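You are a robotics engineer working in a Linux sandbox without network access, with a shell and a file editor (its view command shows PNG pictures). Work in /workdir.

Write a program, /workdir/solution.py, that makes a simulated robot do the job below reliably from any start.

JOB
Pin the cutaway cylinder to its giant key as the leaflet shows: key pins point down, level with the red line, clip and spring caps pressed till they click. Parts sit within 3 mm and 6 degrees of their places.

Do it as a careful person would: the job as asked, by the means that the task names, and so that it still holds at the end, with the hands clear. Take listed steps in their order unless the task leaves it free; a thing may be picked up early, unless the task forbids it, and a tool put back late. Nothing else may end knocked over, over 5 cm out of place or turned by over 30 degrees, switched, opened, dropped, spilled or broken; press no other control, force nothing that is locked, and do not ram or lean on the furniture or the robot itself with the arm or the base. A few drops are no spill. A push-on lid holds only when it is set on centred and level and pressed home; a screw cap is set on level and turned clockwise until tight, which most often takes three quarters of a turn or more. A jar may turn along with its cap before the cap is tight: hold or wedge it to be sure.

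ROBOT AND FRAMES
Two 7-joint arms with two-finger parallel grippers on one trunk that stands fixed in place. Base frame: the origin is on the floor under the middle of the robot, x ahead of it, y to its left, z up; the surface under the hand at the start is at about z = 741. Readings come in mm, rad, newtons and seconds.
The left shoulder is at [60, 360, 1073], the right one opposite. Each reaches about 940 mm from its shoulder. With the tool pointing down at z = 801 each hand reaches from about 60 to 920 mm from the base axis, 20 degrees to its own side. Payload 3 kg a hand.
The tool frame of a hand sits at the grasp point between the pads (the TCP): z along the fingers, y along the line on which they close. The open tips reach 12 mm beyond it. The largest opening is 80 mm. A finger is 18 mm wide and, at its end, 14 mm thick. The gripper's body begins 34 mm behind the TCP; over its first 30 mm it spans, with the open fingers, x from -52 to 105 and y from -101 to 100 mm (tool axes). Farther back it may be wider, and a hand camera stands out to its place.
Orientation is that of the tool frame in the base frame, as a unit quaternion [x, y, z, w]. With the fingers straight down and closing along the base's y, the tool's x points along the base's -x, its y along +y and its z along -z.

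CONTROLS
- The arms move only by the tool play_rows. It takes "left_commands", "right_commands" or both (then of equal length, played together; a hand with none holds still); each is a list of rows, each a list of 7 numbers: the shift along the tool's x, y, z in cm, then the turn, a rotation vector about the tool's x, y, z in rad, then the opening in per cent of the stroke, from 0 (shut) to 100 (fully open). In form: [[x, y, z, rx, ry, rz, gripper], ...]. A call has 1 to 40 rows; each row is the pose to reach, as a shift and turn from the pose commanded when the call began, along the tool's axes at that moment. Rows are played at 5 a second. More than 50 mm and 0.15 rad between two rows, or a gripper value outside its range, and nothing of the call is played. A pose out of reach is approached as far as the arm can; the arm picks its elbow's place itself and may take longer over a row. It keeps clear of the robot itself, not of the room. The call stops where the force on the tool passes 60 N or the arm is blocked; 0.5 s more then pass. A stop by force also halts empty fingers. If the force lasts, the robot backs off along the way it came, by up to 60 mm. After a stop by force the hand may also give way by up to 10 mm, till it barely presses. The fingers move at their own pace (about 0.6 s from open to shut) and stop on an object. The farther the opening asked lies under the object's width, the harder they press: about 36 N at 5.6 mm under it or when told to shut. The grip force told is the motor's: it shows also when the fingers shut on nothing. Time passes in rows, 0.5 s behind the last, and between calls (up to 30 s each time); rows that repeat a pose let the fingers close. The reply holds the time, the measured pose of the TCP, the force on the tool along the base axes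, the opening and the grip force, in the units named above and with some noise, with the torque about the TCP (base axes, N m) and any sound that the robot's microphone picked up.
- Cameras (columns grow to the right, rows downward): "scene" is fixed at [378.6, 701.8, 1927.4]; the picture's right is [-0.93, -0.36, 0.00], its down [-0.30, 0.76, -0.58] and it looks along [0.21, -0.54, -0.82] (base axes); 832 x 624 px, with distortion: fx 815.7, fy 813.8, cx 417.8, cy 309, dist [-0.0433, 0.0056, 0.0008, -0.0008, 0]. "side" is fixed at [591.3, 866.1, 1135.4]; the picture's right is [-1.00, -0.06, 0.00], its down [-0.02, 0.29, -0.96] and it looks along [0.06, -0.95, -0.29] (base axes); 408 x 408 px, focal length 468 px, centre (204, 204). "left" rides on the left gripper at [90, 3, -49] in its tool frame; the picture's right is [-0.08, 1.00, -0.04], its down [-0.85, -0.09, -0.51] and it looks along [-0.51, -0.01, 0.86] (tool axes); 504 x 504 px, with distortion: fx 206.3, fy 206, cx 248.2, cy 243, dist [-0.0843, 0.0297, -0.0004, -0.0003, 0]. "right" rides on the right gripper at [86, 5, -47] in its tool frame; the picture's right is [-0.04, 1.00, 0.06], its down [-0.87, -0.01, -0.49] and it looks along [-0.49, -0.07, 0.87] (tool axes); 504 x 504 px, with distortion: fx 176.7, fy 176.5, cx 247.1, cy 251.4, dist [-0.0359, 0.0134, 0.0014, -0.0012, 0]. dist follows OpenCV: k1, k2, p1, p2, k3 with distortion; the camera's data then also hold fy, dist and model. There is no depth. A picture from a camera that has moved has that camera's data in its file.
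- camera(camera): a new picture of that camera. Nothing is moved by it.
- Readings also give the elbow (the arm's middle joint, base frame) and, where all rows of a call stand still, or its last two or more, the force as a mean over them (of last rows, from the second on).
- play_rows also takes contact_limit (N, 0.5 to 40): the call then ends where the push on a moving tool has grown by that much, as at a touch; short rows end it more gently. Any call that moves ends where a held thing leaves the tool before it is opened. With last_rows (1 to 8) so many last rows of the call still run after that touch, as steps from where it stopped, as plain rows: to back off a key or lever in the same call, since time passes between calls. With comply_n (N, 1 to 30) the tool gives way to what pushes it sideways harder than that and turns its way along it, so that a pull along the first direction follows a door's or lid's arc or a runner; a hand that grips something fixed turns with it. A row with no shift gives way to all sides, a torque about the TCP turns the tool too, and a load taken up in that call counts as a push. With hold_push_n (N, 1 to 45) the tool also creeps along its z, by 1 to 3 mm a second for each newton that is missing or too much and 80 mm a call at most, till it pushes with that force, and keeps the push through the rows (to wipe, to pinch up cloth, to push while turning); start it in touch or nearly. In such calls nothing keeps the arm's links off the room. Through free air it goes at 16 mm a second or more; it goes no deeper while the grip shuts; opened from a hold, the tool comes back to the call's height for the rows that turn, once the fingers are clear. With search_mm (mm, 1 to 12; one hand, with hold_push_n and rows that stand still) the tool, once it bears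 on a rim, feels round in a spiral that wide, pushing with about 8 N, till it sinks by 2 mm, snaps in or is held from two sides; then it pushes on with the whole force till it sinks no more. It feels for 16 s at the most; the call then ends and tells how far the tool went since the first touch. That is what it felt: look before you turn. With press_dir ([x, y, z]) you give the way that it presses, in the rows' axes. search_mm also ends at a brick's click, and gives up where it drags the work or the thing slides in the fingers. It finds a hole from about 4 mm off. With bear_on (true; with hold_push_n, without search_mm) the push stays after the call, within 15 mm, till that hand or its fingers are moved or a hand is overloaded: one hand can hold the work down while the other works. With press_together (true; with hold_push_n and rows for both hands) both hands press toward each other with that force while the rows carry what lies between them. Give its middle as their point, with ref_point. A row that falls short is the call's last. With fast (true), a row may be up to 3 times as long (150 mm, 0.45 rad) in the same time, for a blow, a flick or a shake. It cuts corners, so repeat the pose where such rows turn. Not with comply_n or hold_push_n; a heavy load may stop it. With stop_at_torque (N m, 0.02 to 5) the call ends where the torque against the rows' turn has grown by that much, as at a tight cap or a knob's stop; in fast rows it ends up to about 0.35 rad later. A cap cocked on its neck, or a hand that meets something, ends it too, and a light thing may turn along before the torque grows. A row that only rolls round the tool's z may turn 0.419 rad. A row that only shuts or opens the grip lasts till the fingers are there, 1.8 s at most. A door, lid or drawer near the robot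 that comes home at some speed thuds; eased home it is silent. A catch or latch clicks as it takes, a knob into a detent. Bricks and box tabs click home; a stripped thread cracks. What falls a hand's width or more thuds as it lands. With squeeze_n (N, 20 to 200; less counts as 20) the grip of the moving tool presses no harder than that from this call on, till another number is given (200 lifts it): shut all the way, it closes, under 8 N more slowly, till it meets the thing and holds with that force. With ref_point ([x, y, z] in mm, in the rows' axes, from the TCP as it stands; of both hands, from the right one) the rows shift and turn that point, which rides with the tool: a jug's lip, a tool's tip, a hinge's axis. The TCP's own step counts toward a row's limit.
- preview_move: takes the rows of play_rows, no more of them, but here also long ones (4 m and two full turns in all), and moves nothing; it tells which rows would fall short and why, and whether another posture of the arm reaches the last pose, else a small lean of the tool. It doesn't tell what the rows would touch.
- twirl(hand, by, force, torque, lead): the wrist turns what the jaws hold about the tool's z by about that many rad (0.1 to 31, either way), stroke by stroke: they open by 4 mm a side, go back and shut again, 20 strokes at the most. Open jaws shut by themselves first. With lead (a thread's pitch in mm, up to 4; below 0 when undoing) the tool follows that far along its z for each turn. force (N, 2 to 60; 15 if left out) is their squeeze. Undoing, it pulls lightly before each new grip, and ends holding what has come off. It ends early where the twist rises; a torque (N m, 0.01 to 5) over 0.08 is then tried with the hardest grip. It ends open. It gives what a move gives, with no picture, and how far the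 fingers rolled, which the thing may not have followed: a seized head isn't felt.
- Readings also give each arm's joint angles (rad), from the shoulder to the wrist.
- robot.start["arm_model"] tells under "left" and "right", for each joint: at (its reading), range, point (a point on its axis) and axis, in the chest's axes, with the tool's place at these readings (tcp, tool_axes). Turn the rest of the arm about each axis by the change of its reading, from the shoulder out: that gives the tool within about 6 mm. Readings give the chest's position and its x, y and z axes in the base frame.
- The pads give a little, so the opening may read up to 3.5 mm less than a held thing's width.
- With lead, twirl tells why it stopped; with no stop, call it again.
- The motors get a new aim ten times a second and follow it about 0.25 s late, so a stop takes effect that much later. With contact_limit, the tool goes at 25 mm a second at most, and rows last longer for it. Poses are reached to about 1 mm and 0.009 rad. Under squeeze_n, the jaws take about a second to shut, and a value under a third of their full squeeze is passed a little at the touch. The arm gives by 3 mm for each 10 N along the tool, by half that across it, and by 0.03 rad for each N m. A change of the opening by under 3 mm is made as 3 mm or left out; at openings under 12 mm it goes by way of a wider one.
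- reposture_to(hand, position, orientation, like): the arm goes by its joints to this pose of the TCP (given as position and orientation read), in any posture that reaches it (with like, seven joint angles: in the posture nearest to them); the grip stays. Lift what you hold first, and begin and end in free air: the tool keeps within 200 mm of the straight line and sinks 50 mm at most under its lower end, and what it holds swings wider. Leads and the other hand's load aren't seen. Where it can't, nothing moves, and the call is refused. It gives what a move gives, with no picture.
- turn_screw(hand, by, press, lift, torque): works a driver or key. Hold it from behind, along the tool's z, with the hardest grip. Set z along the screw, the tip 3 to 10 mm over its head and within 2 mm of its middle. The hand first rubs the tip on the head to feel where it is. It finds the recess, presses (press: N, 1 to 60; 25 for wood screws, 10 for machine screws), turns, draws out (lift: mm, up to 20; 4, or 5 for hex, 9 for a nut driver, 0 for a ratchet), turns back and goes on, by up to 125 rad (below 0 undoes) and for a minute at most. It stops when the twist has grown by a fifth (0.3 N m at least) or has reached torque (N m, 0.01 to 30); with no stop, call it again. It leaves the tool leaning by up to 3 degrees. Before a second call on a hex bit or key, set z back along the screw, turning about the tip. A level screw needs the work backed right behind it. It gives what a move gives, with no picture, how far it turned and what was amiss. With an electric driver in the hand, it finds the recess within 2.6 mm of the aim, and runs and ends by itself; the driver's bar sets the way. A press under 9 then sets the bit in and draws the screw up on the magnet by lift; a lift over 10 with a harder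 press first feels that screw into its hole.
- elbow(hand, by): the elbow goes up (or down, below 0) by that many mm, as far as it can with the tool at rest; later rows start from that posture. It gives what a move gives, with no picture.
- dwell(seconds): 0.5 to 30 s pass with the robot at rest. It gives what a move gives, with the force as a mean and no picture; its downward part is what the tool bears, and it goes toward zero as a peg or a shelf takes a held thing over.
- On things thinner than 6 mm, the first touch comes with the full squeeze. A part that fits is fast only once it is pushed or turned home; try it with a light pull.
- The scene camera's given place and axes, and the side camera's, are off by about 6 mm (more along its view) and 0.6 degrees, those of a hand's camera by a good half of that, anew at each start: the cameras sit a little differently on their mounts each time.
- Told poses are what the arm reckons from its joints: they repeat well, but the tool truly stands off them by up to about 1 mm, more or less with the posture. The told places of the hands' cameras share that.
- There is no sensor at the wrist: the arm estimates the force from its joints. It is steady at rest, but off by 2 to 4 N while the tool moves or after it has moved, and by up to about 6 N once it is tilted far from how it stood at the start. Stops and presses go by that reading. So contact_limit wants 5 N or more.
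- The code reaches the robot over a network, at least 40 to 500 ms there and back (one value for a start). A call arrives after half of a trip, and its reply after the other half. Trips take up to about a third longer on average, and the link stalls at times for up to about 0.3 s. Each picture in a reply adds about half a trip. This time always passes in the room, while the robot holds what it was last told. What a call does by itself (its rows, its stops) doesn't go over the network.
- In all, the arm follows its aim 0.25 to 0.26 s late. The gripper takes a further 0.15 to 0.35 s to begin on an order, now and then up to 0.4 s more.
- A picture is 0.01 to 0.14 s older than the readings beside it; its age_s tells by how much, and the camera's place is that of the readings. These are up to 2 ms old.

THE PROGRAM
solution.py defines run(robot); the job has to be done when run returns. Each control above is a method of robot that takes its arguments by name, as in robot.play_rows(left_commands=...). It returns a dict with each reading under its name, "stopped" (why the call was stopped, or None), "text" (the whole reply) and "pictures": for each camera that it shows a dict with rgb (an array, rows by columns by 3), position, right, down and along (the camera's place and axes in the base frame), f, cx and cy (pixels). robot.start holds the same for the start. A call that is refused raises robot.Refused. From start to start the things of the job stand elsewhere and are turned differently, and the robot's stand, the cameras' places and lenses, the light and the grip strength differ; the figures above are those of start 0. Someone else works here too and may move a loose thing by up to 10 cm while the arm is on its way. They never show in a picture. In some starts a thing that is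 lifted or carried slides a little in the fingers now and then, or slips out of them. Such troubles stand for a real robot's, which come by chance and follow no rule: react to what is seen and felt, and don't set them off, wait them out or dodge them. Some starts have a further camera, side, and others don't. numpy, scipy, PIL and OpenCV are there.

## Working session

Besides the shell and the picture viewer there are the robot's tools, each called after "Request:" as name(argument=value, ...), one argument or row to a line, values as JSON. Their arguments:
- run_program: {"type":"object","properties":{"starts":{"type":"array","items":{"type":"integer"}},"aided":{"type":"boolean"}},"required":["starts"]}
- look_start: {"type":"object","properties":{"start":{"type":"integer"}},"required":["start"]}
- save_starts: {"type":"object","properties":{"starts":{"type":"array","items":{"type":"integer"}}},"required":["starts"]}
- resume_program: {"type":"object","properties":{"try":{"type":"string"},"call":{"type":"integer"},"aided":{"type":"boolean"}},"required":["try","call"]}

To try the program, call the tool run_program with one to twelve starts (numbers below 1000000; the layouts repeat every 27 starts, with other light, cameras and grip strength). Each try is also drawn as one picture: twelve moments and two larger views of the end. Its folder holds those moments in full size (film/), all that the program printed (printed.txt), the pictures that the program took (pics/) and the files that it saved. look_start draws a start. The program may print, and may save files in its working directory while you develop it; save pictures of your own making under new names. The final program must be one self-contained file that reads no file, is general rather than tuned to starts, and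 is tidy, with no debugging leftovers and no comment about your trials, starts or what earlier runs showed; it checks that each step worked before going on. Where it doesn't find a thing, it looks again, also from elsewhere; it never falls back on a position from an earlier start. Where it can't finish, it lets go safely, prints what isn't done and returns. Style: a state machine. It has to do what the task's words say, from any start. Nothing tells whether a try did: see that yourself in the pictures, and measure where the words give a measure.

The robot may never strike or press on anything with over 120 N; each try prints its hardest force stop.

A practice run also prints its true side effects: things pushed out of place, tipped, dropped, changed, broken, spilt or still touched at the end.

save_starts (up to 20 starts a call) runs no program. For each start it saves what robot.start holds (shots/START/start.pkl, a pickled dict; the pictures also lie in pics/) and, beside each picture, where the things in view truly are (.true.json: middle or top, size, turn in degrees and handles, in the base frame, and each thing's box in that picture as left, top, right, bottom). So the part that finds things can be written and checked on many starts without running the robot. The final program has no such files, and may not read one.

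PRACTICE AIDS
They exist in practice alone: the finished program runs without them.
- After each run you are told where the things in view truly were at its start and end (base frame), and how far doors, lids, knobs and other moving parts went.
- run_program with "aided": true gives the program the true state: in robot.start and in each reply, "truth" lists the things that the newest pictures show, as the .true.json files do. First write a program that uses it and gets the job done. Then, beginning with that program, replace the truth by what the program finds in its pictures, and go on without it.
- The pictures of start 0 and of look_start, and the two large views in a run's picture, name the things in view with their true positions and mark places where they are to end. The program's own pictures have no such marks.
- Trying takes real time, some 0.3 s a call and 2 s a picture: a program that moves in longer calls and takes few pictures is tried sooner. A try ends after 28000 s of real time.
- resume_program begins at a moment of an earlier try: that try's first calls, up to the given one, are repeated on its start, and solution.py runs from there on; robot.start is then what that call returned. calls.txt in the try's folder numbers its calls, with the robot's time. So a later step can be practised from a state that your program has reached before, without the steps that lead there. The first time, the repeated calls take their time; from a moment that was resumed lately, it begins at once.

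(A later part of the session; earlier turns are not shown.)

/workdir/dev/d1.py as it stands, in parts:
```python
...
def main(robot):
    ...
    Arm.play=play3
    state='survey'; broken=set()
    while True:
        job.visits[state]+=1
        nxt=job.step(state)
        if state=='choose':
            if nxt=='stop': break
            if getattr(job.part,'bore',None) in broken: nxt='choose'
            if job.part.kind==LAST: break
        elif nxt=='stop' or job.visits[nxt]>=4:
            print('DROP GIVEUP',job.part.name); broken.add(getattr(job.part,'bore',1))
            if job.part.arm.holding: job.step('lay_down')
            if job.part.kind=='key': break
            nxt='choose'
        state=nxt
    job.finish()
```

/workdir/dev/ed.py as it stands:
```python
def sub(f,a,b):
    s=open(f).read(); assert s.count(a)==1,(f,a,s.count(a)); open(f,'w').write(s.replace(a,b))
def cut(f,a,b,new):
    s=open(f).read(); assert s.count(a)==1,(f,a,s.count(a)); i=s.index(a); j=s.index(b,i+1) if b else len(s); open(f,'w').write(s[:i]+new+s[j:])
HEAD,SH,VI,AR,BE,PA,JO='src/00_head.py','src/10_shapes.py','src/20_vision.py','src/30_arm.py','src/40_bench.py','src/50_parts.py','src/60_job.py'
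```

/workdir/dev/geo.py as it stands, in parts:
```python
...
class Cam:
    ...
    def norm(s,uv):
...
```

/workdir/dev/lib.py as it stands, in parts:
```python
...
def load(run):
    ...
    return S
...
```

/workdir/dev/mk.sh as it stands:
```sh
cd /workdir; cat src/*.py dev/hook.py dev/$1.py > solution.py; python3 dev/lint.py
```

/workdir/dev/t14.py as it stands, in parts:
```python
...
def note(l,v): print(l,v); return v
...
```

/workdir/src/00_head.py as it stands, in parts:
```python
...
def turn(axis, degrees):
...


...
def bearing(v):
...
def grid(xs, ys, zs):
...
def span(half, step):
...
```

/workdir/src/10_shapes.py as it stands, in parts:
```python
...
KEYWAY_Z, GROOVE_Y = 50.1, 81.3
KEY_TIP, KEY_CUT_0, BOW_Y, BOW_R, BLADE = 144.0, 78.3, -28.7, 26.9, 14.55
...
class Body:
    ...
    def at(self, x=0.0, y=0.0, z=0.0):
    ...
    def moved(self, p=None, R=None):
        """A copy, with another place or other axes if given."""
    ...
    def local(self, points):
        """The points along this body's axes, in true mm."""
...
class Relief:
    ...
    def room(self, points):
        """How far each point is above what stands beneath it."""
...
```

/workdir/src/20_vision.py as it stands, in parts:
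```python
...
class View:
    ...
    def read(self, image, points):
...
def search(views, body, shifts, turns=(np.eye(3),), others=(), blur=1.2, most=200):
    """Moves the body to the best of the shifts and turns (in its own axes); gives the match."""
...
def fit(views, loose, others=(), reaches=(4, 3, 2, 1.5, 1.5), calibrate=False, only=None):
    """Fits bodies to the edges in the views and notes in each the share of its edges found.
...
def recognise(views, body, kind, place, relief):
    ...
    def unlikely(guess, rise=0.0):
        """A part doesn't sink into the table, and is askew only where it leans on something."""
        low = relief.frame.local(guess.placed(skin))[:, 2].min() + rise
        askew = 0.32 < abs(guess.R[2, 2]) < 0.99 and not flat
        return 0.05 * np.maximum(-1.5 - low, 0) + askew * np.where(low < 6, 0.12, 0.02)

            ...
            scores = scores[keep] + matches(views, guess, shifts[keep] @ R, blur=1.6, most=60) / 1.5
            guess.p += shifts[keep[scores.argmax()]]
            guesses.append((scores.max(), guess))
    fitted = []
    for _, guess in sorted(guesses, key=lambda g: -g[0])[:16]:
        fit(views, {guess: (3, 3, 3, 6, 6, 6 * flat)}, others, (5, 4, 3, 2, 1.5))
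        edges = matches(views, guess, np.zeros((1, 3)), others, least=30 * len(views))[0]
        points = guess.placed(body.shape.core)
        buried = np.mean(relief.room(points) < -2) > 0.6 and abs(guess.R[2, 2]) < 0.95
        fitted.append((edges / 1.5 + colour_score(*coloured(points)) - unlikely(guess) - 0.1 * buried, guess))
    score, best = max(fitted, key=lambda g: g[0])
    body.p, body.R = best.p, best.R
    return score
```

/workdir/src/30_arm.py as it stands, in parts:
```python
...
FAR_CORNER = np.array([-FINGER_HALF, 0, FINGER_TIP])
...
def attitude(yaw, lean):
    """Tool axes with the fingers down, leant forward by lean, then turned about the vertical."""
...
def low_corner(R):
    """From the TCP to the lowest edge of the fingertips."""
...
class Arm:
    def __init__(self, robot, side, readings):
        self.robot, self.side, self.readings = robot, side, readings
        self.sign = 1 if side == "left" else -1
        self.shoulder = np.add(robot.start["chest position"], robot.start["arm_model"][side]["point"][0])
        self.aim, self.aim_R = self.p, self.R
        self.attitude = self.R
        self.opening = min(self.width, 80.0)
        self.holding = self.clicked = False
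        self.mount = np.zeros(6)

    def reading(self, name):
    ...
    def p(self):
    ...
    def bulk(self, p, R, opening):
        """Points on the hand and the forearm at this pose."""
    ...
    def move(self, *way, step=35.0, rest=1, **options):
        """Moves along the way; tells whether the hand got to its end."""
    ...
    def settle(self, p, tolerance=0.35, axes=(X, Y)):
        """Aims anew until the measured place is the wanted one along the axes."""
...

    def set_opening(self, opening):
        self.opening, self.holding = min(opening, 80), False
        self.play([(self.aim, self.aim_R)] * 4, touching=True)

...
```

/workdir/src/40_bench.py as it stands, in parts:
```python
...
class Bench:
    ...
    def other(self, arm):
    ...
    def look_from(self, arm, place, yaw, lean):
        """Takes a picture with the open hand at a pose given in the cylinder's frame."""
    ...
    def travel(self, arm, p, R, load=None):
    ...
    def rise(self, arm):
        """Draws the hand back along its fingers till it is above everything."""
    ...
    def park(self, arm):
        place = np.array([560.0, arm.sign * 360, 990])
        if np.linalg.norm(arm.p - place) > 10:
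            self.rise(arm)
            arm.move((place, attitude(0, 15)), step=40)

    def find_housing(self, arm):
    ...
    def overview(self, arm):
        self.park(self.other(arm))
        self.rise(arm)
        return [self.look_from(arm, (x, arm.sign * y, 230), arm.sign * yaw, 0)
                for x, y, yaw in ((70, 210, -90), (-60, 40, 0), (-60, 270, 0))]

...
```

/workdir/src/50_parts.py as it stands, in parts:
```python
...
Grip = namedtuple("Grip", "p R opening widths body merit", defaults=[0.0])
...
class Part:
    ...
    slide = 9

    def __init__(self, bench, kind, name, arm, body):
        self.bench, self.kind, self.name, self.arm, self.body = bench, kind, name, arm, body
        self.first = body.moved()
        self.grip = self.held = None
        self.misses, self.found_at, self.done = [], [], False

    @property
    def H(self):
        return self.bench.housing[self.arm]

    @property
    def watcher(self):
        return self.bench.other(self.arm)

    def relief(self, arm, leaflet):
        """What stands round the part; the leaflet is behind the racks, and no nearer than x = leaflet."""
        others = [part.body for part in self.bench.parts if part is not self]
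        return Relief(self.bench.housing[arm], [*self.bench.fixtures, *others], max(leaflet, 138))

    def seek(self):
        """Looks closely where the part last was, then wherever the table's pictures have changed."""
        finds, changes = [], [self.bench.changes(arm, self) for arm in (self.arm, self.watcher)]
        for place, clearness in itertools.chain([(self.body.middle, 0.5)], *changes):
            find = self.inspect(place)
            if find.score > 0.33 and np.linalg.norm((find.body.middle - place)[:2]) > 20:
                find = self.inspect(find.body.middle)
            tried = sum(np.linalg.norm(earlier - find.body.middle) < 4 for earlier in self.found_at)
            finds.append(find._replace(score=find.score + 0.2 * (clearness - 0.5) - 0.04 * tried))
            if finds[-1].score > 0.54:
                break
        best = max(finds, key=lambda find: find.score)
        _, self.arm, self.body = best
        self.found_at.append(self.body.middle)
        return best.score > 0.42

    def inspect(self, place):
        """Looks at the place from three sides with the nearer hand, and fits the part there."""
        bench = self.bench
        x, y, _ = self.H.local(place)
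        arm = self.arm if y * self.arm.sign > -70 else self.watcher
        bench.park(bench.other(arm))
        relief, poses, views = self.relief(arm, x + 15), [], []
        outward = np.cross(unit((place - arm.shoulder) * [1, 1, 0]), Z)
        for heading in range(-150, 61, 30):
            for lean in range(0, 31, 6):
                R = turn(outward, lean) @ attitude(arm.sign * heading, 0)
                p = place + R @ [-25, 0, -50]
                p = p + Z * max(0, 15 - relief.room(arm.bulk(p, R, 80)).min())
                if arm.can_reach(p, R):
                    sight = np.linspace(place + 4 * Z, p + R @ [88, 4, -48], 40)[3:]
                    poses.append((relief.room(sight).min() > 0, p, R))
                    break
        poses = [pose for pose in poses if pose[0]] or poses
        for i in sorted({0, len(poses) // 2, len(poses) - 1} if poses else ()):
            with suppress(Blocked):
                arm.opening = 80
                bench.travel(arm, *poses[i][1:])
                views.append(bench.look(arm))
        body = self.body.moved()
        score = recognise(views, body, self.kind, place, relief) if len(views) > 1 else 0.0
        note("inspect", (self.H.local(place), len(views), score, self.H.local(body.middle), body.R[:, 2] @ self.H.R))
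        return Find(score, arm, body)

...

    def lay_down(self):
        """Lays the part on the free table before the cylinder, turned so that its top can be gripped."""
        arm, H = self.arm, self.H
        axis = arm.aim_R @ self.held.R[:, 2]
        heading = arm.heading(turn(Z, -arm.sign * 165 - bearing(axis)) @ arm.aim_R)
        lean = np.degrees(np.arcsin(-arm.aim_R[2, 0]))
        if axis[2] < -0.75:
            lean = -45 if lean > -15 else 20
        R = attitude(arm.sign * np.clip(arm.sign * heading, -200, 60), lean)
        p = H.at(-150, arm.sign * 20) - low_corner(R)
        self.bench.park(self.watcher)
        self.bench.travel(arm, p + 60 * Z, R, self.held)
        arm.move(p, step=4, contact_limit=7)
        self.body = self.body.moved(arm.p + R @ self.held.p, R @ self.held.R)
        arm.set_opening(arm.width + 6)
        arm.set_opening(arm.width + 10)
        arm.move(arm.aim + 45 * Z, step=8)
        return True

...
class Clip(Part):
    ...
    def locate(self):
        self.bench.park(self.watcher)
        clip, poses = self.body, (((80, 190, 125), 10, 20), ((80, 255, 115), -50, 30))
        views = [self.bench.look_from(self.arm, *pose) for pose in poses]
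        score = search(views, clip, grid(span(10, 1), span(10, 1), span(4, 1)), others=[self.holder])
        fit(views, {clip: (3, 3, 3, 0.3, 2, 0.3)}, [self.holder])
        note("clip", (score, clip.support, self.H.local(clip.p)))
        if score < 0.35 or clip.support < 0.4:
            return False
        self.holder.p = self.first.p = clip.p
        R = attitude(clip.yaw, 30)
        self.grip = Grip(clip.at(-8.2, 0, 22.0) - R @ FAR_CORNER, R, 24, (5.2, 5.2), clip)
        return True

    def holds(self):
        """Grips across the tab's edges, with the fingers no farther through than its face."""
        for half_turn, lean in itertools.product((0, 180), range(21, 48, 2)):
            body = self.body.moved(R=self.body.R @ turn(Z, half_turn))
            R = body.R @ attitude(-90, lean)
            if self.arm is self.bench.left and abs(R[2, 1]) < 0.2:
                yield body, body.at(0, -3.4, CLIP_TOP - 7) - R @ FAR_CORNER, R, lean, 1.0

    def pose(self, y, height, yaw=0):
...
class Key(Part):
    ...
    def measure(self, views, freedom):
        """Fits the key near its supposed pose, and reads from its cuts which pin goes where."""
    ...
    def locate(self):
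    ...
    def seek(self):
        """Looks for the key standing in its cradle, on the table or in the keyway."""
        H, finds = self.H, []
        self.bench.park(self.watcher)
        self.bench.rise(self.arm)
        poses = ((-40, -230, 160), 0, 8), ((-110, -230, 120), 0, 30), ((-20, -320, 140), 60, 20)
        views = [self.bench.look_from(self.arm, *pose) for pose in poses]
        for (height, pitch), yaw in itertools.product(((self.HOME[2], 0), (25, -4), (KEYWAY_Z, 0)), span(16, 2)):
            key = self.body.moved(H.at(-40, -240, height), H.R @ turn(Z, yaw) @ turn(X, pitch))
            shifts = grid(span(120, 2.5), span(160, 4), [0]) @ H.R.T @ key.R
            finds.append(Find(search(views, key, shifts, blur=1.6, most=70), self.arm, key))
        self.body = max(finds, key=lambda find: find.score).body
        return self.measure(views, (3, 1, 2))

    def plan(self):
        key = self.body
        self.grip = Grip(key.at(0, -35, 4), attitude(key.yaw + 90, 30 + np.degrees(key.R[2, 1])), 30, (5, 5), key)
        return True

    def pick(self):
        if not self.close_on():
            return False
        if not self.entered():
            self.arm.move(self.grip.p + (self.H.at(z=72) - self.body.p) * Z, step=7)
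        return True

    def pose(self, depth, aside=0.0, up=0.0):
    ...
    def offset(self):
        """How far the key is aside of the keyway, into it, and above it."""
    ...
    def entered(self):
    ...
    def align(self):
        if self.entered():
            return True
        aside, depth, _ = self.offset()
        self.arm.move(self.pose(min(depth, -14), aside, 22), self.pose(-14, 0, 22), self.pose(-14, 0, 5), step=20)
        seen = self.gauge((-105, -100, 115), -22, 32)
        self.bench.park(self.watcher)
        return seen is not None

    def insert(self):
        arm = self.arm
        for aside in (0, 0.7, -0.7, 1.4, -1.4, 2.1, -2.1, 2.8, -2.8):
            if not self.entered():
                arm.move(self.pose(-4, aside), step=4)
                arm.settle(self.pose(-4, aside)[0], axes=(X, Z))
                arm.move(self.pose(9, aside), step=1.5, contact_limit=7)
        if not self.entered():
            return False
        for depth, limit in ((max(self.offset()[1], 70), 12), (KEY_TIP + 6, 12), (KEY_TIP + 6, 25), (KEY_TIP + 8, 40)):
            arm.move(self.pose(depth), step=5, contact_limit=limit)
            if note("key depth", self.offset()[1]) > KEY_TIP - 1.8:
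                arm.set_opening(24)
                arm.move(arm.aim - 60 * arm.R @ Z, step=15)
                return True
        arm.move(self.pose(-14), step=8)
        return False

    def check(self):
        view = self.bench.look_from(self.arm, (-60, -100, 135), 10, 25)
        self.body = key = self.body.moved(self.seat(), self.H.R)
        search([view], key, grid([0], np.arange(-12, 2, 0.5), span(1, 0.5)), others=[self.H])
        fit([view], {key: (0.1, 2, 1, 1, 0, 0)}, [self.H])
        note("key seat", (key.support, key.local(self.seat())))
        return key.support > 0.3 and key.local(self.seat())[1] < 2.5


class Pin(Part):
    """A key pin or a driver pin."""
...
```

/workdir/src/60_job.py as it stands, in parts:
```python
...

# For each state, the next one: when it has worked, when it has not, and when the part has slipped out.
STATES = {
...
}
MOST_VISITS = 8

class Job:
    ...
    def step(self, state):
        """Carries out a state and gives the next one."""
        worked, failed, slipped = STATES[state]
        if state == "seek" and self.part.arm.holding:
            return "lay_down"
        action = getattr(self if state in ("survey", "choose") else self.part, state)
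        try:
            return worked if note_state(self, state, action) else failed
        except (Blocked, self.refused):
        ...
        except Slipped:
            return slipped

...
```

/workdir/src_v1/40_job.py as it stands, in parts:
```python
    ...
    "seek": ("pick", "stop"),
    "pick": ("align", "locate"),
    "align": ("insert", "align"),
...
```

```bash
cd /workdir && cat > /tmp/e.py <<'E'
exec(open('dev/ed.py').read())
sub(VI,'0.32 < abs(guess.R[2, 2]) < 0.99','0.32 < abs(guess.R[2, 2]) < 0.92')
sub(VI,'and abs(guess.R[2, 2]) < 0.95','and abs(guess.R[2, 2]) < 0.92')
sub(AR,'''        self.attitude = self.R
''','''        self.attitude, self.first_posture = self.R, self.reading("joint angles")
''')
sub(AR,'''    def set_opening(self, opening):''','''    def unwind(self, p, R):
        """Takes the first posture again, at this pose, if the shoulder's joints have wound themselves up."""
        if abs(note("posture", self.reading("joint angles")) - self.first_posture)[[0, 2]].max() > 0.8:
            self.readings.update(self.robot.reposture_to(
                hand=self.side, position=p.tolist(), orientation=Rotation.from_matrix(R).as_quat().tolist(),
                like=self.first_posture.tolist()))
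            note("UNWOUND", (self.reading("joint angles"), self.p, self.readings["stopped"]))
            self.aim, self.aim_R = self.p, self.R

    def set_opening(self, opening):''')
sub(BE,'''        place = np.array([560.0, arm.sign * 360, 990])
        if np.linalg.norm(arm.p - place) > 10:
            self.rise(arm)
            arm.move((place, attitude(0, 15)), step=40)
''','''        place, R = np.array([560.0, arm.sign * 360, 990]), attitude(0, 15)
        if np.linalg.norm(arm.p - place) > 10:
            self.rise(arm)
            arm.move((place, R), step=40)
            arm.unwind(place, R)
''')
sub(BE,'''        self.park(self.other(arm))
        self.rise(arm)
        return [self.look_from''','''        self.park(self.other(arm))
        self.park(arm)
        return [self.look_from''')
sub(PA,'''        bench.park(bench.other(arm))
        relief, poses''','''        bench.park(bench.other(arm))
        bench.park(arm)
        relief, poses''')
# lay down
cut(PA,'    def lay_down(self):','        self.bench.park(self.watcher)\n        self.bench.travel(arm, p + 60','''    def resting_pose(self):
        """The hand's pose for laying the part on the free table, turned so that its top can be gripped."""
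        arm = self.arm
        axis = arm.aim_R @ self.held.R[:, 2]
        heading = arm.heading(turn(Z, -arm.sign * 165 - bearing(axis)) @ arm.aim_R)
        lean = np.degrees(np.arcsin(-arm.aim_R[2, 0]))
        if axis[2] < -0.75:
            lean = -45 if lean > -15 else 20
        R = attitude(arm.sign * np.clip(arm.sign * heading, -200, 60), lean)
        return self.H.at(-150, arm.sign * 20) - low_corner(R), R

    def lay_down(self):
        arm, (p, R) = self.arm, self.resting_pose()
''')
# clip
cut(PA,'''        clip, poses = self.body, (((80, 190''','    def holds(self):\n        """Grips across the tab','''        self.bench.rise(self.arm)
        clip, poses = self.first.moved(), (((80, 190, 125), 10, 20), ((80, 255, 115), -50, 30))
        views = [self.bench.look_from(self.arm, *pose) for pose in poses]
        score = search(views, clip, grid(span(10, 1), span(10, 1), span(4, 1)),
                       [turn(Y, a) for a in span(8, 4)], [self.holder])
        fit(views, {clip: (3, 3, 3, 0.3, 2, 0.3)}, [self.holder])
        note("clip", (score, clip.support, self.H.local(clip.p)))
        if score < 0.4 or clip.support < 0.45:
            return False
        self.body, R = clip, attitude(clip.yaw, 30)
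        # Opened this little, the fingers stay on top of the holder's cheeks.
        self.grip = Grip(clip.p + self.H.at(-8.2, 0, 22) - self.H.p - R @ FAR_CORNER, R, 14, (5.2, 5.2), clip)
        return True

''')
sub(PA,'''        for depth, limit in ((max(self.offset()[1], 70), 12), (KEY_TIP + 6, 12), (KEY_TIP + 6, 25), (KEY_TIP + 8, 40)):
            arm.move(self.pose(depth), step=5, contact_limit=limit)
            if note("key depth", self.offset()[1]) > KEY_TIP - 1.8:
                arm.set_opening(24)
                arm.move(arm.aim - 60 * arm.R @ Z, step=15)
                return True
        arm.move(self.pose(-14), step=8)
        return False
''','''        for depth, limit in ((max(self.offset()[1], 70), 12), (KEY_TIP + 6, 12), (KEY_TIP + 6, 25), (KEY_TIP + 8, 40)):
            arm.move(self.pose(depth), step=5, contact_limit=limit)
            if note("key depth", self.offset()[1]) > KEY_TIP - limit / 7:
                return self.let_go()
        arm.move(self.pose(-20), step=8)
        return False

    def let_go(self):
        self.arm.set_opening(24)
        self.arm.move(self.arm.aim - 60 * self.arm.R @ Z, step=15)
        return True

    def resting_pose(self):
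        R = self.first.R @ self.held.R.T
        return self.first.at(z=-3) - R @ self.held.p, R

    def lay_down(self):
        return self.let_go() if self.entered() else super().lay_down()
''')
sub(PA,'self.arm.move(self.pose(min(depth, -14), aside, 22), self.pose(-14, 0, 22), self.pose(-14, 0, 5), step=20)','self.arm.move(self.pose(min(depth, -20), aside, 25), self.pose(-20, 0, 25), self.pose(-20, 0, 15), step=20)')
sub(PA,'self.H.at(z=72) - self.body.p','self.H.at(z=KEYWAY_Z + 25) - self.body.p')
sub(PA,'''                arm.move(self.pose(-4, aside), step=4)
                arm.settle(self.pose(-4, aside)[0], axes=(X, Z))''','''                arm.move(self.pose(-5, aside), step=4)
                arm.settle(self.pose(-5, aside)[0], axes=(X, Z))''')
cut(JO,'# For each state','MOST_VISITS','''# For each state, the next one when it has worked and when it has not. A slip leads to "review".
STATES = {
    "survey": ("choose", "survey"),
    "choose": ("locate", "stop"),
    "locate": ("pick", "seek"),
    "pick": ("align", "locate"),
    "align": ("insert", "lay_down"),
    "insert": ("press", "align"),
    "press": ("check", "seek"),
    "check": ("choose", "seek"),
    "review": ("press", "seek"),
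    "seek": ("plan", "stop"),
    "plan": ("pick", "gather"),
    "gather": ("lay_down", "seek"),
    "lay_down": ("seek", "lay_down"),
}
'''.replace('("align", "locate")','("align", "seek")'))
sub(JO,'worked, failed, slipped = STATES','worked, failed = STATES')
sub(JO,'return slipped','return "review"')
sub(PA,'''    def holds(self):
        """Grips across the tab''','''    def seek(self):
        return self.locate() or super().seek()

    def plan(self):
        in_holder = np.linalg.norm(self.body.p - self.first.p) < 8
        return (in_holder and self.locate()) or super().plan()

    def holds(self):
        """Grips across the tab''')
sub('dev/drop.py','if job.part.kind==LAST: break','if LAST and isinstance(job.part,LAST): break')
E
python3 /tmp/e.py; cat dev/d1.py | head -2; (echo "CHANCE={'pin':0,'key':1,'clip':1}; LAST=Pin"; cat dev/drop.py) > dev/d2.py; (echo "CHANCE={'pin':.7,'key':0,'clip':0}; LAST=None"; cat dev/drop.py) > dev/d1.py; sh dev/mk.sh d2
```

```text
CHANCE={'pin':.7,'key':0,'clip':0}; LAST=None
def main(robot):
```

```bash
cd /workdir && cat > /tmp/e.py <<'E'
exec(open('dev/ed.py').read())
cut(PA,'''        self.body, R = clip, attitude(clip.yaw, 30)''','    def holds(self):\n        """Grips across the tab','''        self.body = clip
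        return self.plan()

    def seek(self):
        return (self.in_holder and self.locate()) or super().seek()

    def plan(self):
        """In its holder the clip is taken by its faces, with the fingers too close to straddle the cheeks."""
        if not self.in_holder:
            return super().plan()
        R = attitude(self.body.yaw, 30)
        self.grip = Grip(self.first.moved(self.body.p).at(-8.2, 0, 22) - R @ FAR_CORNER, R, 14, (5.2, 5.2), self.body)
        return True

''')
sub(PA,'''    @property
    def by_faces(self):''','''    @property
    def in_holder(self):
        return np.linalg.norm(self.body.p - self.first.p) < 15 and np.trace(self.first.R.T @ self.body.R) > 2.9

    @property
    def by_faces(self):''')
E
python3 /tmp/e.py; sh dev/mk.sh d2
```

```text
(no output)
```

Request:
run_program(
  starts=[12,7,10,11,13,15],
  aided=true,
)

```text
start 12: the program crashed; ended at 565 s after 185 calls; force stops 0; side effects: none; picture: runs/023_start12/film.png
truly, at the start (base frame, mm): giant key middle [660.0, -326.0, 774.0], turned -96.0 degrees; red key pin middle [818.0, 222.0, 755.0], turned -96.0 degrees; driver pin middle [822.0, 266.0, 754.0], turned -96.0 degrees; green key pin middle [721.0, 99.0, 761.0], turned -96.0 degrees; driver pin middle [806.0, 91.0, 754.0], turned -96.0 degrees; blue key pin middle [738.0, 274.0, 757.0], turned -96.0 degrees; driver pin middle [814.0, 179.0, 754.0], turned -96.0 degrees; purple key pin middle [729.0, 187.0, 763.0], turned -96.0 degrees; driver pin middle [734.0, 230.0, 754.0], turned -96.0 degrees; yellow key pin middle [810.0, 135.0, 759.0], turned -96.0 degrees; driver pin middle [725.0, 143.0, 754.0], turned -96.0 degrees; spring cap middle [832.0, -257.0, 759.0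], turned -96.0 degrees; spring cap middle [828.0, -301.0, 759.0], turned -96.0 degrees; spring cap middle [824.0, -345.0, 759.0], turned -96.0 degrees; spring cap middle [820.0, -389.0, 759.0], turned -96.0 degrees; spring cap middle [815.0, -432.0, 759.0], turned -96.0 degrees
truly, at the end (base frame, mm): giant key middle [660.0, -326.0, 774.0], turned -96.0 degrees; red key pin middle [818.0, 222.0, 755.0], turned -96.0 degrees; driver pin middle [822.0, 266.0, 754.0], turned -96.0 degrees; green key pin middle [721.0, 99.0, 761.0], turned -96.0 degrees; driver pin middle [806.0, 91.0, 754.0], turned -96.0 degrees; blue key pin middle [738.0, 274.0, 757.0], turned -96.0 degrees; driver pin middle [814.0, 179.0, 754.0], turned -96.0 degrees; purple key pin middle [729.0, 187.0, 763.0], turned -96.0 degrees; driver pin middle [734.0, 230.0, 754.0], turned -96.0 degrees; yellow key pin middle [810.0, 135.0, 759.0], turned -96.0 degrees; driver pin middle [725.0, 143.0, 754.0], turned -96.0 degrees; spring cap middle [832.0, -257.0, 759.0], turned -96.0 degrees; spring cap middle [828.0, -301.0, 759.0], turned -96.0 degrees; spring cap middle [824.0, -345.0, 759.0], turned -96.0 degrees; spring cap middle [820.0, -389.0, 759.0], turned -96.0 degrees; spring cap middle [815.0, -432.0, 759.0], turned -96.0 degrees
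Traceback (most recent call last):
  File "solution.py", line 1728, in run
    main(robot)
    ~~~~^^^^^^^
  File "solution.py", line 1750, in main
    nxt=job.step(state)
  File "solution.py", line 1627, in step
    return worked if note_state(self, state, action) else failed
                     ~~~~~~~~~~^^^^^^^^^^^^^^^^^^^^^
  File "solution.py", line 1682, in note_state
    try: r = action()
             ~~~~~~^^
  File "solution.py", line 1090, in gather
    low, high = (band @ side).min(), (band @ side).max()
                ~~~~~~~~~~~~~~~~~^^
ValueError: zero-size array to reduction operation minimum which has no identity

start 7: the program ran to its end; ended at 458 s after 176 calls; force stops 0; side effects: none; picture: runs/023_start7/film.png
truly, at the start (base frame, mm): giant key middle [679.0, -243.0, 780.0], turned -89.0 degrees; red key pin middle [690.0, 317.0, 762.0], turned -89.0 degrees; driver pin middle [774.0, 361.0, 761.0], turned -89.0 degrees; green key pin middle [691.0, 231.0, 768.0], turned -89.0 degrees; driver pin middle [775.0, 318.0, 761.0], turned -89.0 degrees; blue key pin middle [845.0, -286.0, 764.0], turned -89.0 degrees; driver pin middle [689.0, 360.0, 761.0], turned -89.0 degrees; purple key pin middle [843.0, -158.0, 770.0], turned -89.0 degrees; driver pin middle [692.0, 189.0, 761.0], turned -89.0 degrees; yellow key pin middle [775.0, 276.0, 766.0], turned -89.0 degrees; driver pin middle [777.0, 190.0, 761.0], turned -89.0 degrees; spring cap middle [690.0, 274.0, 766.0], turned -89.0 degrees; spring cap middle [844.0, -201.0, 766.0], turned -89.0 degrees; spring cap middle [845.0, -243.0, 766.0], turned -89.0 degrees; spring cap middle [776.0, 233.0, 766.0], turned -89.0 degrees; spring cap middle [846.0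, -329.0, 766.0], turned -89.0 degrees
truly, at the end (base frame, mm): giant key middle [756.0, -5.0, 793.0], turned -89.0 degrees; red key pin middle [690.0, 317.0, 762.0], turned -89.0 degrees; driver pin middle [774.0, 361.0, 761.0], turned -89.0 degrees; green key pin middle [691.0, 231.0, 768.0], turned -89.0 degrees; driver pin middle [775.0, 318.0, 761.0], turned -89.0 degrees; blue key pin middle [845.0, -286.0, 764.0], turned -89.0 degrees; driver pin middle [689.0, 360.0, 761.0], turned -89.0 degrees; purple key pin middle [843.0, -158.0, 770.0], turned -89.0 degrees; driver pin middle [692.0, 189.0, 761.0], turned -89.0 degrees; yellow key pin middle [775.0, 276.0, 766.0], turned -89.0 degrees; driver pin middle [777.0, 190.0, 761.0], turned -89.0 degrees; spring cap middle [690.0, 274.0, 766.0], turned -89.0 degrees; spring cap middle [844.0, -201.0, 766.0], turned -89.0 degrees; spring cap middle [845.0, -243.0, 766.0], turned -89.0 degrees; spring cap middle [776.0, 233.0, 766.0], turned -89.0 degrees; spring cap middle [846.0, -329.0, 766.0], turned -89.0 degrees

start 10: the program ran to its end; ended at 583 s after 234 calls; force stops 0; side effects: none; picture: runs/023_start10/film.png
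truly, at the start (base frame, mm): giant key middle [649.0, -295.0, 782.0], turned -95.0 degrees; red key pin middle [802.0, 299.0, 764.0], turned -95.0 degrees; driver pin middle [799.0, 256.0, 762.0], turned -95.0 degrees; green key pin middle [707.0, 176.0, 769.0], turned -95.0 degrees; driver pin middle [703.0, 132.0, 762.0], turned -95.0 degrees; blue key pin middle [710.0, 219.0, 765.0], turned -95.0 degrees; driver pin middle [718.0, 306.0, 762.0], turned -95.0 degrees; purple key pin middle [806.0, -398.0, 771.0], turned -95.0 degrees; driver pin middle [792.0, 169.0, 762.0], turned -95.0 degrees; yellow key pin middle [809.0, -354.0, 767.0], turned -95.0 degrees; driver pin middle [714.0, 262.0, 762.0], turned -95.0 degrees; spring cap middle [820.0, -224.0, 767.0], turned -95.0 degrees; spring cap middle [816.0, -268.0, 767.0], turned -95.0 degrees; spring cap middle [813.0, -311.0, 767.0], turned -95.0 degrees; spring cap middle [788.0, 126.0, 767.0], turned -95.0 degrees; spring cap middle [795.0, 212.0, 767.0], turned -95.0 degrees
truly, at the end (base frame, mm): giant key middle [748.0, -66.0, 795.0], turned -95.0 degrees; red key pin middle [802.0, 299.0, 764.0], turned -95.0 degrees; driver pin middle [799.0, 256.0, 762.0], turned -95.0 degrees; green key pin middle [707.0, 176.0, 769.0], turned -95.0 degrees; driver pin middle [703.0, 132.0, 762.0], turned -95.0 degrees; blue key pin middle [710.0, 219.0, 765.0], turned -95.0 degrees; driver pin middle [718.0, 306.0, 762.0], turned -95.0 degrees; purple key pin middle [806.0, -398.0, 771.0], turned -95.0 degrees; driver pin middle [792.0, 169.0, 762.0], turned -95.0 degrees; yellow key pin middle [809.0, -354.0, 767.0], turned -95.0 degrees; driver pin middle [714.0, 262.0, 762.0], turned -95.0 degrees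; spring cap middle [820.0, -224.0, 767.0], turned -95.0 degrees; spring cap middle [816.0, -268.0, 767.0], turned -95.0 degrees; spring cap middle [813.0, -311.0, 767.0], turned -95.0 degrees; spring cap middle [788.0, 126.0, 767.0], turned -95.0 degrees; spring cap middle [795.0, 212.0, 767.0], turned -95.0 degrees

start 11: the program ran to its end; ended at 297 s after 155 calls; force stops 0; side effects: none; picture: runs/023_start11/film.png
truly, at the start (base frame, mm): giant key middle [684.0, -254.0, 774.0], turned -92.0 degrees; red key pin middle [717.0, 218.0, 756.0], turned -92.0 degrees; driver pin middle [846.0, -350.0, 754.0], turned -92.0 degrees; green key pin middle [719.0, 307.0, 762.0], turned -92.0 degrees; driver pin middle [800.0, 172.0, 754.0], turned -92.0 degrees; blue key pin middle [720.0, 351.0, 758.0], turned -92.0 degrees; driver pin middle [803.0, 260.0, 754.0], turned -92.0 degrees; purple key pin middle [805.0, 348.0, 763.0], turned -92.0 degrees; driver pin middle [851.0, -173.0, 754.0], turned -92.0 degrees; yellow key pin middle [718.0, 262.0, 760.0], turned -92.0 degrees; driver pin middle [849.0, -261.0, 754.0], turned -92.0 degrees; spring cap middle [802.0, 216.0, 760.0], turned -92.0 degrees; spring cap middle [850.0, -217.0, 760.0], turned -92.0 degrees; spring cap middle [847.0, -306.0, 760.0], turned -92.0 degrees; spring cap middle [804.0, 304.0, 760.0], turned -92.0 degrees; spring cap middle [715.0, 174.0, 760.0], turned -92.0 degrees
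truly, at the end (base frame, mm): giant key middle [705.0, -214.0, 760.0], turned -92.0 degrees; red key pin middle [717.0, 218.0, 756.0], turned -92.0 degrees; driver pin middle [846.0, -350.0, 754.0], turned -92.0 degrees; green key pin middle [719.0, 307.0, 762.0], turned -92.0 degrees; driver pin middle [800.0, 172.0, 754.0], turned -92.0 degrees; blue key pin middle [720.0, 351.0, 758.0], turned -92.0 degrees; driver pin middle [803.0, 260.0, 754.0], turned -92.0 degrees; purple key pin middle [805.0, 348.0, 763.0], turned -92.0 degrees; driver pin middle [851.0, -173.0, 754.0], turned -92.0 degrees; yellow key pin middle [718.0, 262.0, 760.0], turned -92.0 degrees; driver pin middle [849.0, -261.0, 754.0], turned -92.0 degrees; spring cap middle [802.0, 216.0, 760.0], turned -92.0 degrees; spring cap middle [850.0, -217.0, 760.0], turned -92.0 degrees; spring cap middle [847.0, -306.0, 760.0], turned -92.0 degrees; spring cap middle [804.0, 304.0, 760.0], turned -92.0 degrees; spring cap middle [715.0, 174.0, 760.0], turned -92.0 degrees

start 13: the program ran to its end; ended at 504 s after 185 calls; force stops 0; side effects: none; picture: runs/023_start13/film.png
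truly, at the start (base frame, mm): giant key middle [668.0, -281.0, 784.0], turned -91.0 degrees; red key pin middle [834.0, -241.0, 765.0], turned -91.0 degrees; driver pin middle [785.0, 325.0, 764.0], turned -91.0 degrees; green key pin middle [835.0, -196.0, 771.0], turned -91.0 degrees; driver pin middle [784.0, 280.0, 764.0], turned -91.0 degrees; blue key pin middle [783.0, 235.0, 767.0], turned -91.0 degrees; driver pin middle [700.0, 326.0, 764.0], turned -91.0 degrees; purple key pin middle [698.0, 237.0, 773.0], turned -91.0 degrees; driver pin middle [782.0, 190.0, 764.0], turned -91.0 degrees; yellow key pin middle [697.0, 192.0, 769.0], turned -91.0 degrees; driver pin middle [781.0, 145.0, 764.0], turned -91.0 degrees; spring cap middle [696.0, 147.0, 769.0], turned -91.0 degrees; spring cap middle [699.0, 282.0, 769.0], turned -91.0 degrees; spring cap middle [833.0, -286.0, 769.0], turned -91.0 degrees; spring cap middle [832.0, -331.0, 769.0], turned -91.0 degrees; spring cap middle [831.0, -376.0, 769.0], turned -91.0 degrees
truly, at the end (base frame, mm): giant key middle [753.0, -47.0, 798.0], turned -91.0 degrees; red key pin middle [834.0, -241.0, 765.0], turned -91.0 degrees; driver pin middle [785.0, 325.0, 764.0], turned -91.0 degrees; green key pin middle [835.0, -196.0, 771.0], turned -91.0 degrees; driver pin middle [784.0, 280.0, 764.0], turned -91.0 degrees; blue key pin middle [783.0, 235.0, 767.0], turned -91.0 degrees; driver pin middle [700.0, 326.0, 764.0], turned -91.0 degrees; purple key pin middle [698.0, 237.0, 773.0], turned -91.0 degrees; driver pin middle [782.0, 190.0, 764.0], turned -91.0 degrees; yellow key pin middle [697.0, 192.0, 769.0], turned -91.0 degrees; driver pin middle [781.0, 145.0, 764.0], turned -91.0 degrees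; spring cap middle [696.0, 147.0, 769.0], turned -91.0 degrees; spring cap middle [699.0, 282.0, 769.0], turned -91.0 degrees; spring cap middle [833.0, -286.0, 769.0], turned -91.0 degrees; spring cap middle [832.0, -331.0, 769.0], turned -91.0 degrees; spring cap middle [831.0, -376.0, 769.0], turned -91.0 degrees

start 15: the program ran to its end; ended at 228 s after 126 calls; force stops 0; side effects: none; picture: runs/023_start15/film.png
truly, at the start (base frame, mm): giant key middle [667.0, -258.0, 785.0], turned -91.0 degrees; red key pin middle [695.0, 169.0, 767.0], turned -91.0 degrees; driver pin middle [783.0, 347.0, 765.0], turned -91.0 degrees; green key pin middle [696.0, 214.0, 773.0], turned -91.0 degrees; driver pin middle [782.0, 302.0, 765.0], turned -91.0 degrees; blue key pin middle [831.0, -309.0, 769.0], turned -91.0 degrees; driver pin middle [782.0, 257.0, 765.0], turned -91.0 degrees; purple key pin middle [697.0, 259.0, 775.0], turned -91.0 degrees; driver pin middle [781.0, 212.0, 765.0], turned -91.0 degrees; yellow key pin middle [697.0, 304.0, 771.0], turned -91.0 degrees; driver pin middle [780.0, 168.0, 765.0], turned -91.0 degrees; spring cap middle [833.0, -174.0, 771.0], turned -91.0 degrees; spring cap middle [832.0, -219.0, 771.0], turned -91.0 degrees; spring cap middle [832.0, -264.0, 771.0], turned -91.0 degrees; spring cap middle [698.0, 349.0, 771.0], turned -91.0 degrees; spring cap middle [830.0, -354.0, 771.0], turned -91.0 degrees
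truly, at the end (base frame, mm): giant key middle [714.0, -190.0, 752.0], turned -92.0 degrees; red key pin middle [695.0, 169.0, 767.0], turned -91.0 degrees; driver pin middle [783.0, 347.0, 765.0], turned -91.0 degrees; green key pin middle [696.0, 214.0, 773.0], turned -91.0 degrees; driver pin middle [782.0, 302.0, 765.0], turned -91.0 degrees; blue key pin middle [831.0, -309.0, 769.0], turned -91.0 degrees; driver pin middle [782.0, 257.0, 765.0], turned -91.0 degrees; purple key pin middle [697.0, 259.0, 775.0], turned -91.0 degrees; driver pin middle [781.0, 212.0, 765.0], turned -91.0 degrees; yellow key pin middle [697.0, 304.0, 771.0], turned -91.0 degrees; driver pin middle [780.0, 168.0, 765.0], turned -91.0 degrees; spring cap middle [833.0, -174.0, 771.0], turned -91.0 degrees; spring cap middle [832.0, -219.0, 771.0], turned -91.0 degrees; spring cap middle [832.0, -264.0, 771.0], turned -91.0 degrees; spring cap middle [698.0, 349.0, 771.0], turned -91.0 degrees; spring cap middle [830.0, -354.0, 771.0], turned -91.0 degrees
```

```bash
cd /workdir && W=500 python3 dev/rec.py runs/023_* | cut -c1-420; grep -h -E "^posture|UNWOUND" runs/023_*/log.txt | awk '{print $1,$2,$4}' | sort | uniq -c | sort -k3 | awk '{printf "%s %s %s; ", $2=="UNWOUND"?"U":"", $3,$4}' | cut -c1-900
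```

```text
## runs/023_start10
* clip  S:align SEEK@26 i(105,222,27 z-0.5)0.14 i(39,103,15 z0.3)0.79 i(39,103,16 z0.4)0.82 F:plan g85/-15 LAY_DOWN@40 ODD-left S:lay_down SEEK@40 i(13,79,22 z-0.3)0.14 i(-170,35,3 z0.0)0.81 g-101/-49 G0.53/0.67
* key  S:align SEEK@55 G0.77/0.77
## runs/023_start11
* clip  S:align SEEK@26 G0.80/0.87
* key  S:align SEEK@34 F:pick SEEK@37 F:pick SEEK@40 F:pick SEEK@43 GIVEUP
## runs/023_start12
* clip  S:align F:press SEEK@26 i(-4,56,85 z-0.9)0.23 i(-180,296,20 z-0.4)0.40 i(-182,297,22 z-0.4)0.41 i(-181,296,20 z-0.4)0.46 i(-182,296,21 z-0.4)0.45 i(-181,294,24 z-0.1)0.41 i(-185,297,23 z-0.3)0.37 i(-181,296,20 z-0.4)0.60 F:plan
## runs/023_start13
* clip  S:align SEEK@26 i(117,213,28 z-0.1)0.22 i(154,303,-0 z-0.0)0.76 F:plan F:gather SEEK@37 i(155,303,-1 z-0.0)0.75 F:plan F:gather SEEK@40 i(154,303,-0 z0.0)0.74 F:plan F:gather SEEK@43 i(155,303,-1 z0.0)0.73 F:plan F:gather GIVEUP
* key  S:align SEEK@49 G0.80/0.81
## runs/023_start15
* clip  S:align SEEK@26 i(109,209,28 z-0.6)0.22 i(111,220,42 z1.0)0.00 i(111,220,42 z1.0)0.00 i(111,220,42 z1.0)0.00 i(111,220,42 z1.0)0.00 i(111,220,42 z1.0)0.00 i(111,220,42 z1.0)0.00 i(111,220,42 z1.0)0.00 i(111,220,42 z1.0)0.00 F:seek GIVEUP
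* key  S:align SEEK@40 F:seek GIVEUP
## runs/023_start7
* clip  S:align SEEK@26 i(105,213,30 z-0.7)0.19 i(-152,329,3 z0.0)0.85 g-164/-49 G0.63/0.67
* key  S:align SEEK@43 G0.67/0.71
 [-0.01 0.01;  [-0.02 0.02;  [-0.03 0.03;  [-0.04 0.04;  [-0.05 0.05; U [-0.06 0.06; U [-0.06 0.07; U [-0.07 0.07; U [-0.08 0.08; U [-0.10 0.10;  [-0.12 0.13;  [-0.15 0.15;  [-0.19 0.20;  [-0.20 0.20;  [-0.20 0.21;  [-0.23 0.23;  [-0.27 0.28;  [-0.32 0.32;  [-0.40 0.41;  [-0.44 0.45;  [-0.46 0.47;  [-0.50 0.52;  [-0.53 0.55;  [-1.16 1.19;  [-1.94 1.91;  [0.00 -0.00;  [0.00 0.00;  [0.01 -0.01;  [0.02 -0.02;  [0.03 -0.02;  [0.03 -0.03;  [0.04 -0.04;  [0.06 -0.06;  [0.08 -0.08;  [0.09 -0.09;  [0.11 -0.12;  [0.17 -0.17;  [0.17 -0.18;  [0.18 -0.18;  [0.18 -0.19;  [0.20 -0.21;  [0.21 -0.21;  [0.26 -0.27;  [0.27 -0.27;  [0.28 -0.28;  [0.30 -0.31;  [0.34 -0.34;  [0.37 -0.38;  [0.40 -0.41;  [0.42 -0.43;  [0.43 -0.44;  [0.45 -0.46;  [0.46 -0.47;  [0.47 -0.48;  [0.49 -0.50;  [0.62 -0.63;  [0.73 -0.74;  [0.75 -0.77;  [0.94 -0.96;  [0.94 -0.97;  [1.20 -1.22;  [1.22 -1.25; 
```

```bash
cd /workdir && ls runs/023_start12/film | tail -4; python3 - <<'E'
import pickle,numpy as np
from PIL import Image
ims=[]
for run,tag,ks in (('023_start12','inspect',[-2]),('023_start12','overview',[-3,-2]),('023_start13','inspect',[-2]),('023_start15','overview',[6,7]),('023_start11','seek',[-2]),('023_start15','seek',[-2])):
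    S=[s for s in pickle.load(open(f'/workdir/runs/{run}/shots.pkl','rb')) if tag in s['tag']]
    for k in ks: ims.append(Image.fromarray(S[k]['rgb']).rotate(180).resize((400,400)))
M=Image.new('RGB',(1600,800))
for i,im in enumerate(ims): M.paste(im,(i%4*400,i//4*400))
M.save('/workdir/v/m.png')
E
```

```text
08_274s.png
09_381s.png
10_471s.png
11_565s.png
```

View /workdir/v/m.png

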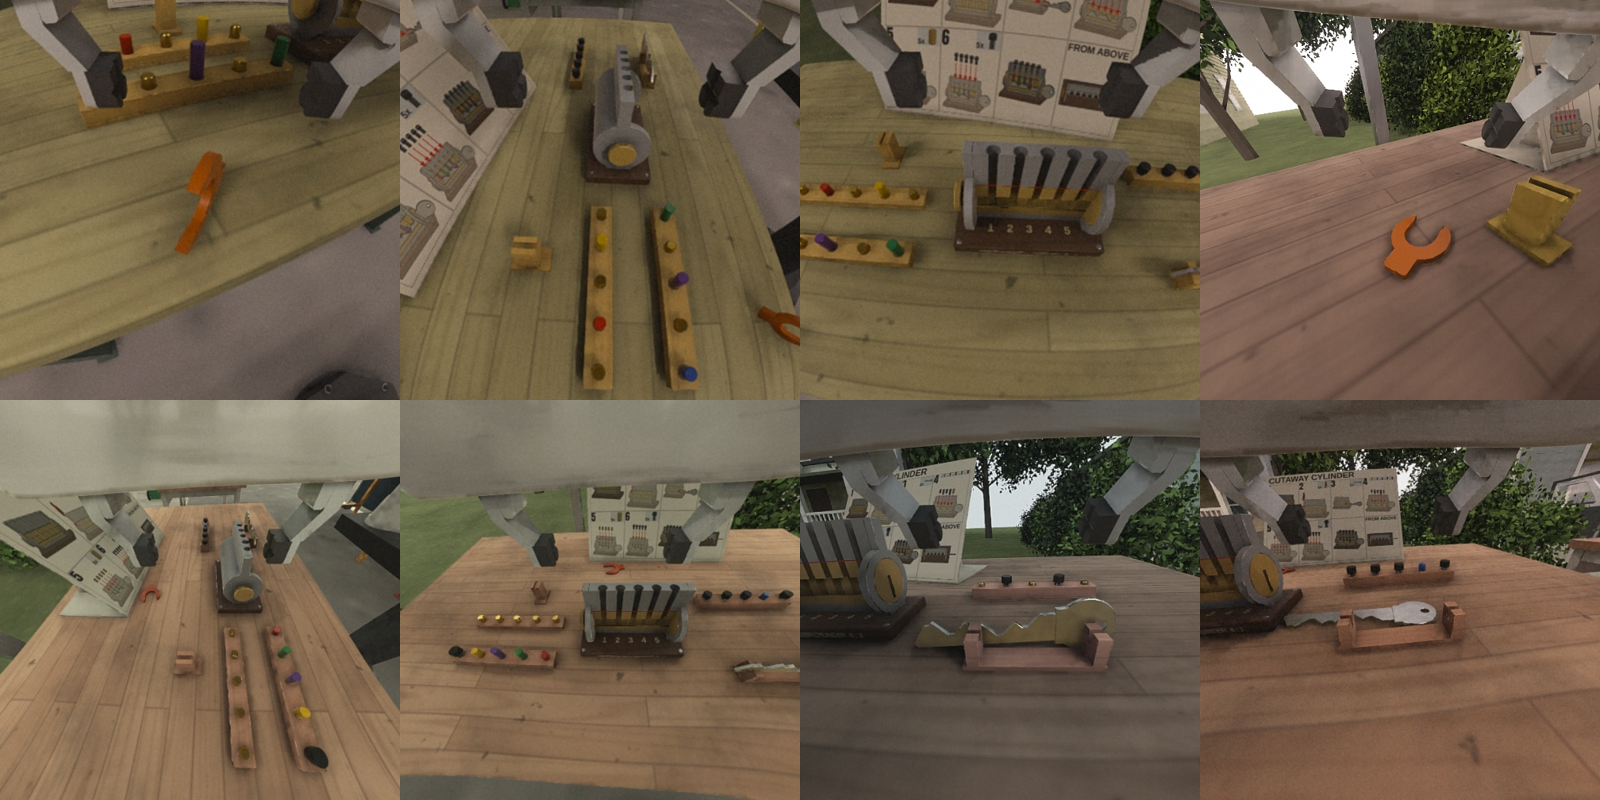

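```bash
cd /workdir && grep -H -B1 "held thing left" runs/0*/log.txt runs/0*/printed.txt 2>/dev/null | grep -v ODD | grep "held thing" | sed 's/the commanded pose is now the measured one//; s/runs\///; s/\/log.txt//; s/\/printed.txt//; s/err.*w / w /' | cut -c1-150; grep -H "^gauge" runs/01[47]*/log.txt runs/02*/log.txt | sed 's/[][]/ /g' | awk '{d=sqrt($7*$7+$8*$8+$9*$9); a=sqrt($10*$10+$11*$11+$12*$12); if(d>3.2||a>4) print $1,$2,$3,$7,$8,$9,a}' | sed 's/runs\///; s/\/log.txt:gauge//' | head -40
```

```text
012_start5:  [82.6] l at [-16.66 103.91 135.12]  w 13 (left hand): the held thing left the tool; 
014_start100:  [187.4] r at [85.05 -186.63 67.95]  w 5 (right hand): the held thing left the tool; 
014_start100:  [325.4] r at [23.33 -129.89 204.75]  w 13 (right hand): the held thing left the tool; 
014_start102:  [754.0] l at [-17.20 103.79 203.99]  w 11 (left hand): the held thing left the tool; 
017_start111:  [667.5] l at [18.99 210.06 179.14]  w 9 (left hand): the held thing left the tool; 
021_start5:  [1913.4] l at [-121.12 -25.39 164.97]  w 16 (left hand): the held thing left the tool; 
022_start12:  [1251.8] l at [28.78 292.44 147.98]  w 4 (left hand): the held thing left the tool; 
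022_start8:  [3178.7] l at [-68.87 109.98 169.34]  w 10 (left hand): the held thing left the tool; 
023_start10:  [298.8] l at [-153.97 16.54 143.85]  w 6 (left hand): the held thing left the tool; 
022_start8 0.66 0.78 3.30 0.02 0.57 2.11
022_start9 0.60 0.71 -2.73 -0.03 0.99 5.08
023_start10 0.53 0.67 -0.12 0.92 -5.67 0.62
```

```bash
cd /workdir && cat > /tmp/e.py <<'E'
exec(open('dev/ed.py').read())
sub(PA,'''            low, high = (band @ side).min()''','''            if not len(band):
                continue
            low, high = (band @ side).min()''')
sub(PA,'''        key = self.body
        self.grip = Grip(key.at(0, -35, 4), attitude(key.yaw + 90, 30 + np.degrees(key.R[2, 1])), 30, (5, 5), key)
        return True
''','''        """The key is taken by its bow, above the cradle if it leans on that; the fingers set it upright."""
        key, pitch = self.body, np.degrees(self.body.R[2, 1])
        bow, R = key.at(0, -35, 4), attitude(key.yaw + 90, 30 + pitch)
        upright = turn(Z, key.yaw) @ turn(X, pitch)
        p = bow + Z * max(0, 1 - self.relief(self.arm, 0).room(self.arm.bulk(bow, R, 26)).min())
        self.grip = Grip(p, R, 26, (5, 5), key.moved(bow - upright @ key.local(bow), upright))
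        return p[2] - bow[2] < 25
''')
sub(PA,'''        return self.measure(views, (3, 1, 2))''','''        search(views, self.body, grid(*[span(8, 2)] * 3), [turn(Y, a) for a in span(40, 10)], [self.cradle, H])
        return self.measure(views, (3, 5, 2))''')
E
python3 /tmp/e.py; grep -n "s.core" src/10_shapes.py
```

```text
199:    s.core = np.vstack([[turn(Y, a) @ Z * 20 for a in span(120, 15)], grid([-5, 5], [0], [27, 33])])
217:    s.core = grid([-spread, spread], [-spread, spread], -np.linspace(2, depth - 2, 5))
```

```bash
cd /workdir && sed -i 's/        return p\[2\] - bow\[2\] < 25/        return True/' src/50_parts.py && sed -i 's/note("posture", self.reading("joint angles"))/self.reading("joint angles")/' src/30_arm.py && cat dev/full.py && sh dev/mk.sh full && python3 dev/t6.py | awk '{n=gsub(/NONE/,"NONE"); s=gsub(/\*/,"*"); printf "%s:%d/%d ",$1,n,s}'
```

```text
def main(robot):
    Job(robot).run()
0:0/0 1:0/0 2:0/0 3:0/0 4:0/0 5:0/0 6:0/0 7:0/0 8:0/0 9:0/0 10:0/0 11:0/0 12:0/0 13:0/0 14:0/0 15:0/0 16:0/0 17:0/0 18:0/0 19:0/0 20:0/0 21:0/0 22:0/0 23:0/0 24:0/0 25:0/0 26:0/0 2.8743932247161865:0/0 
```

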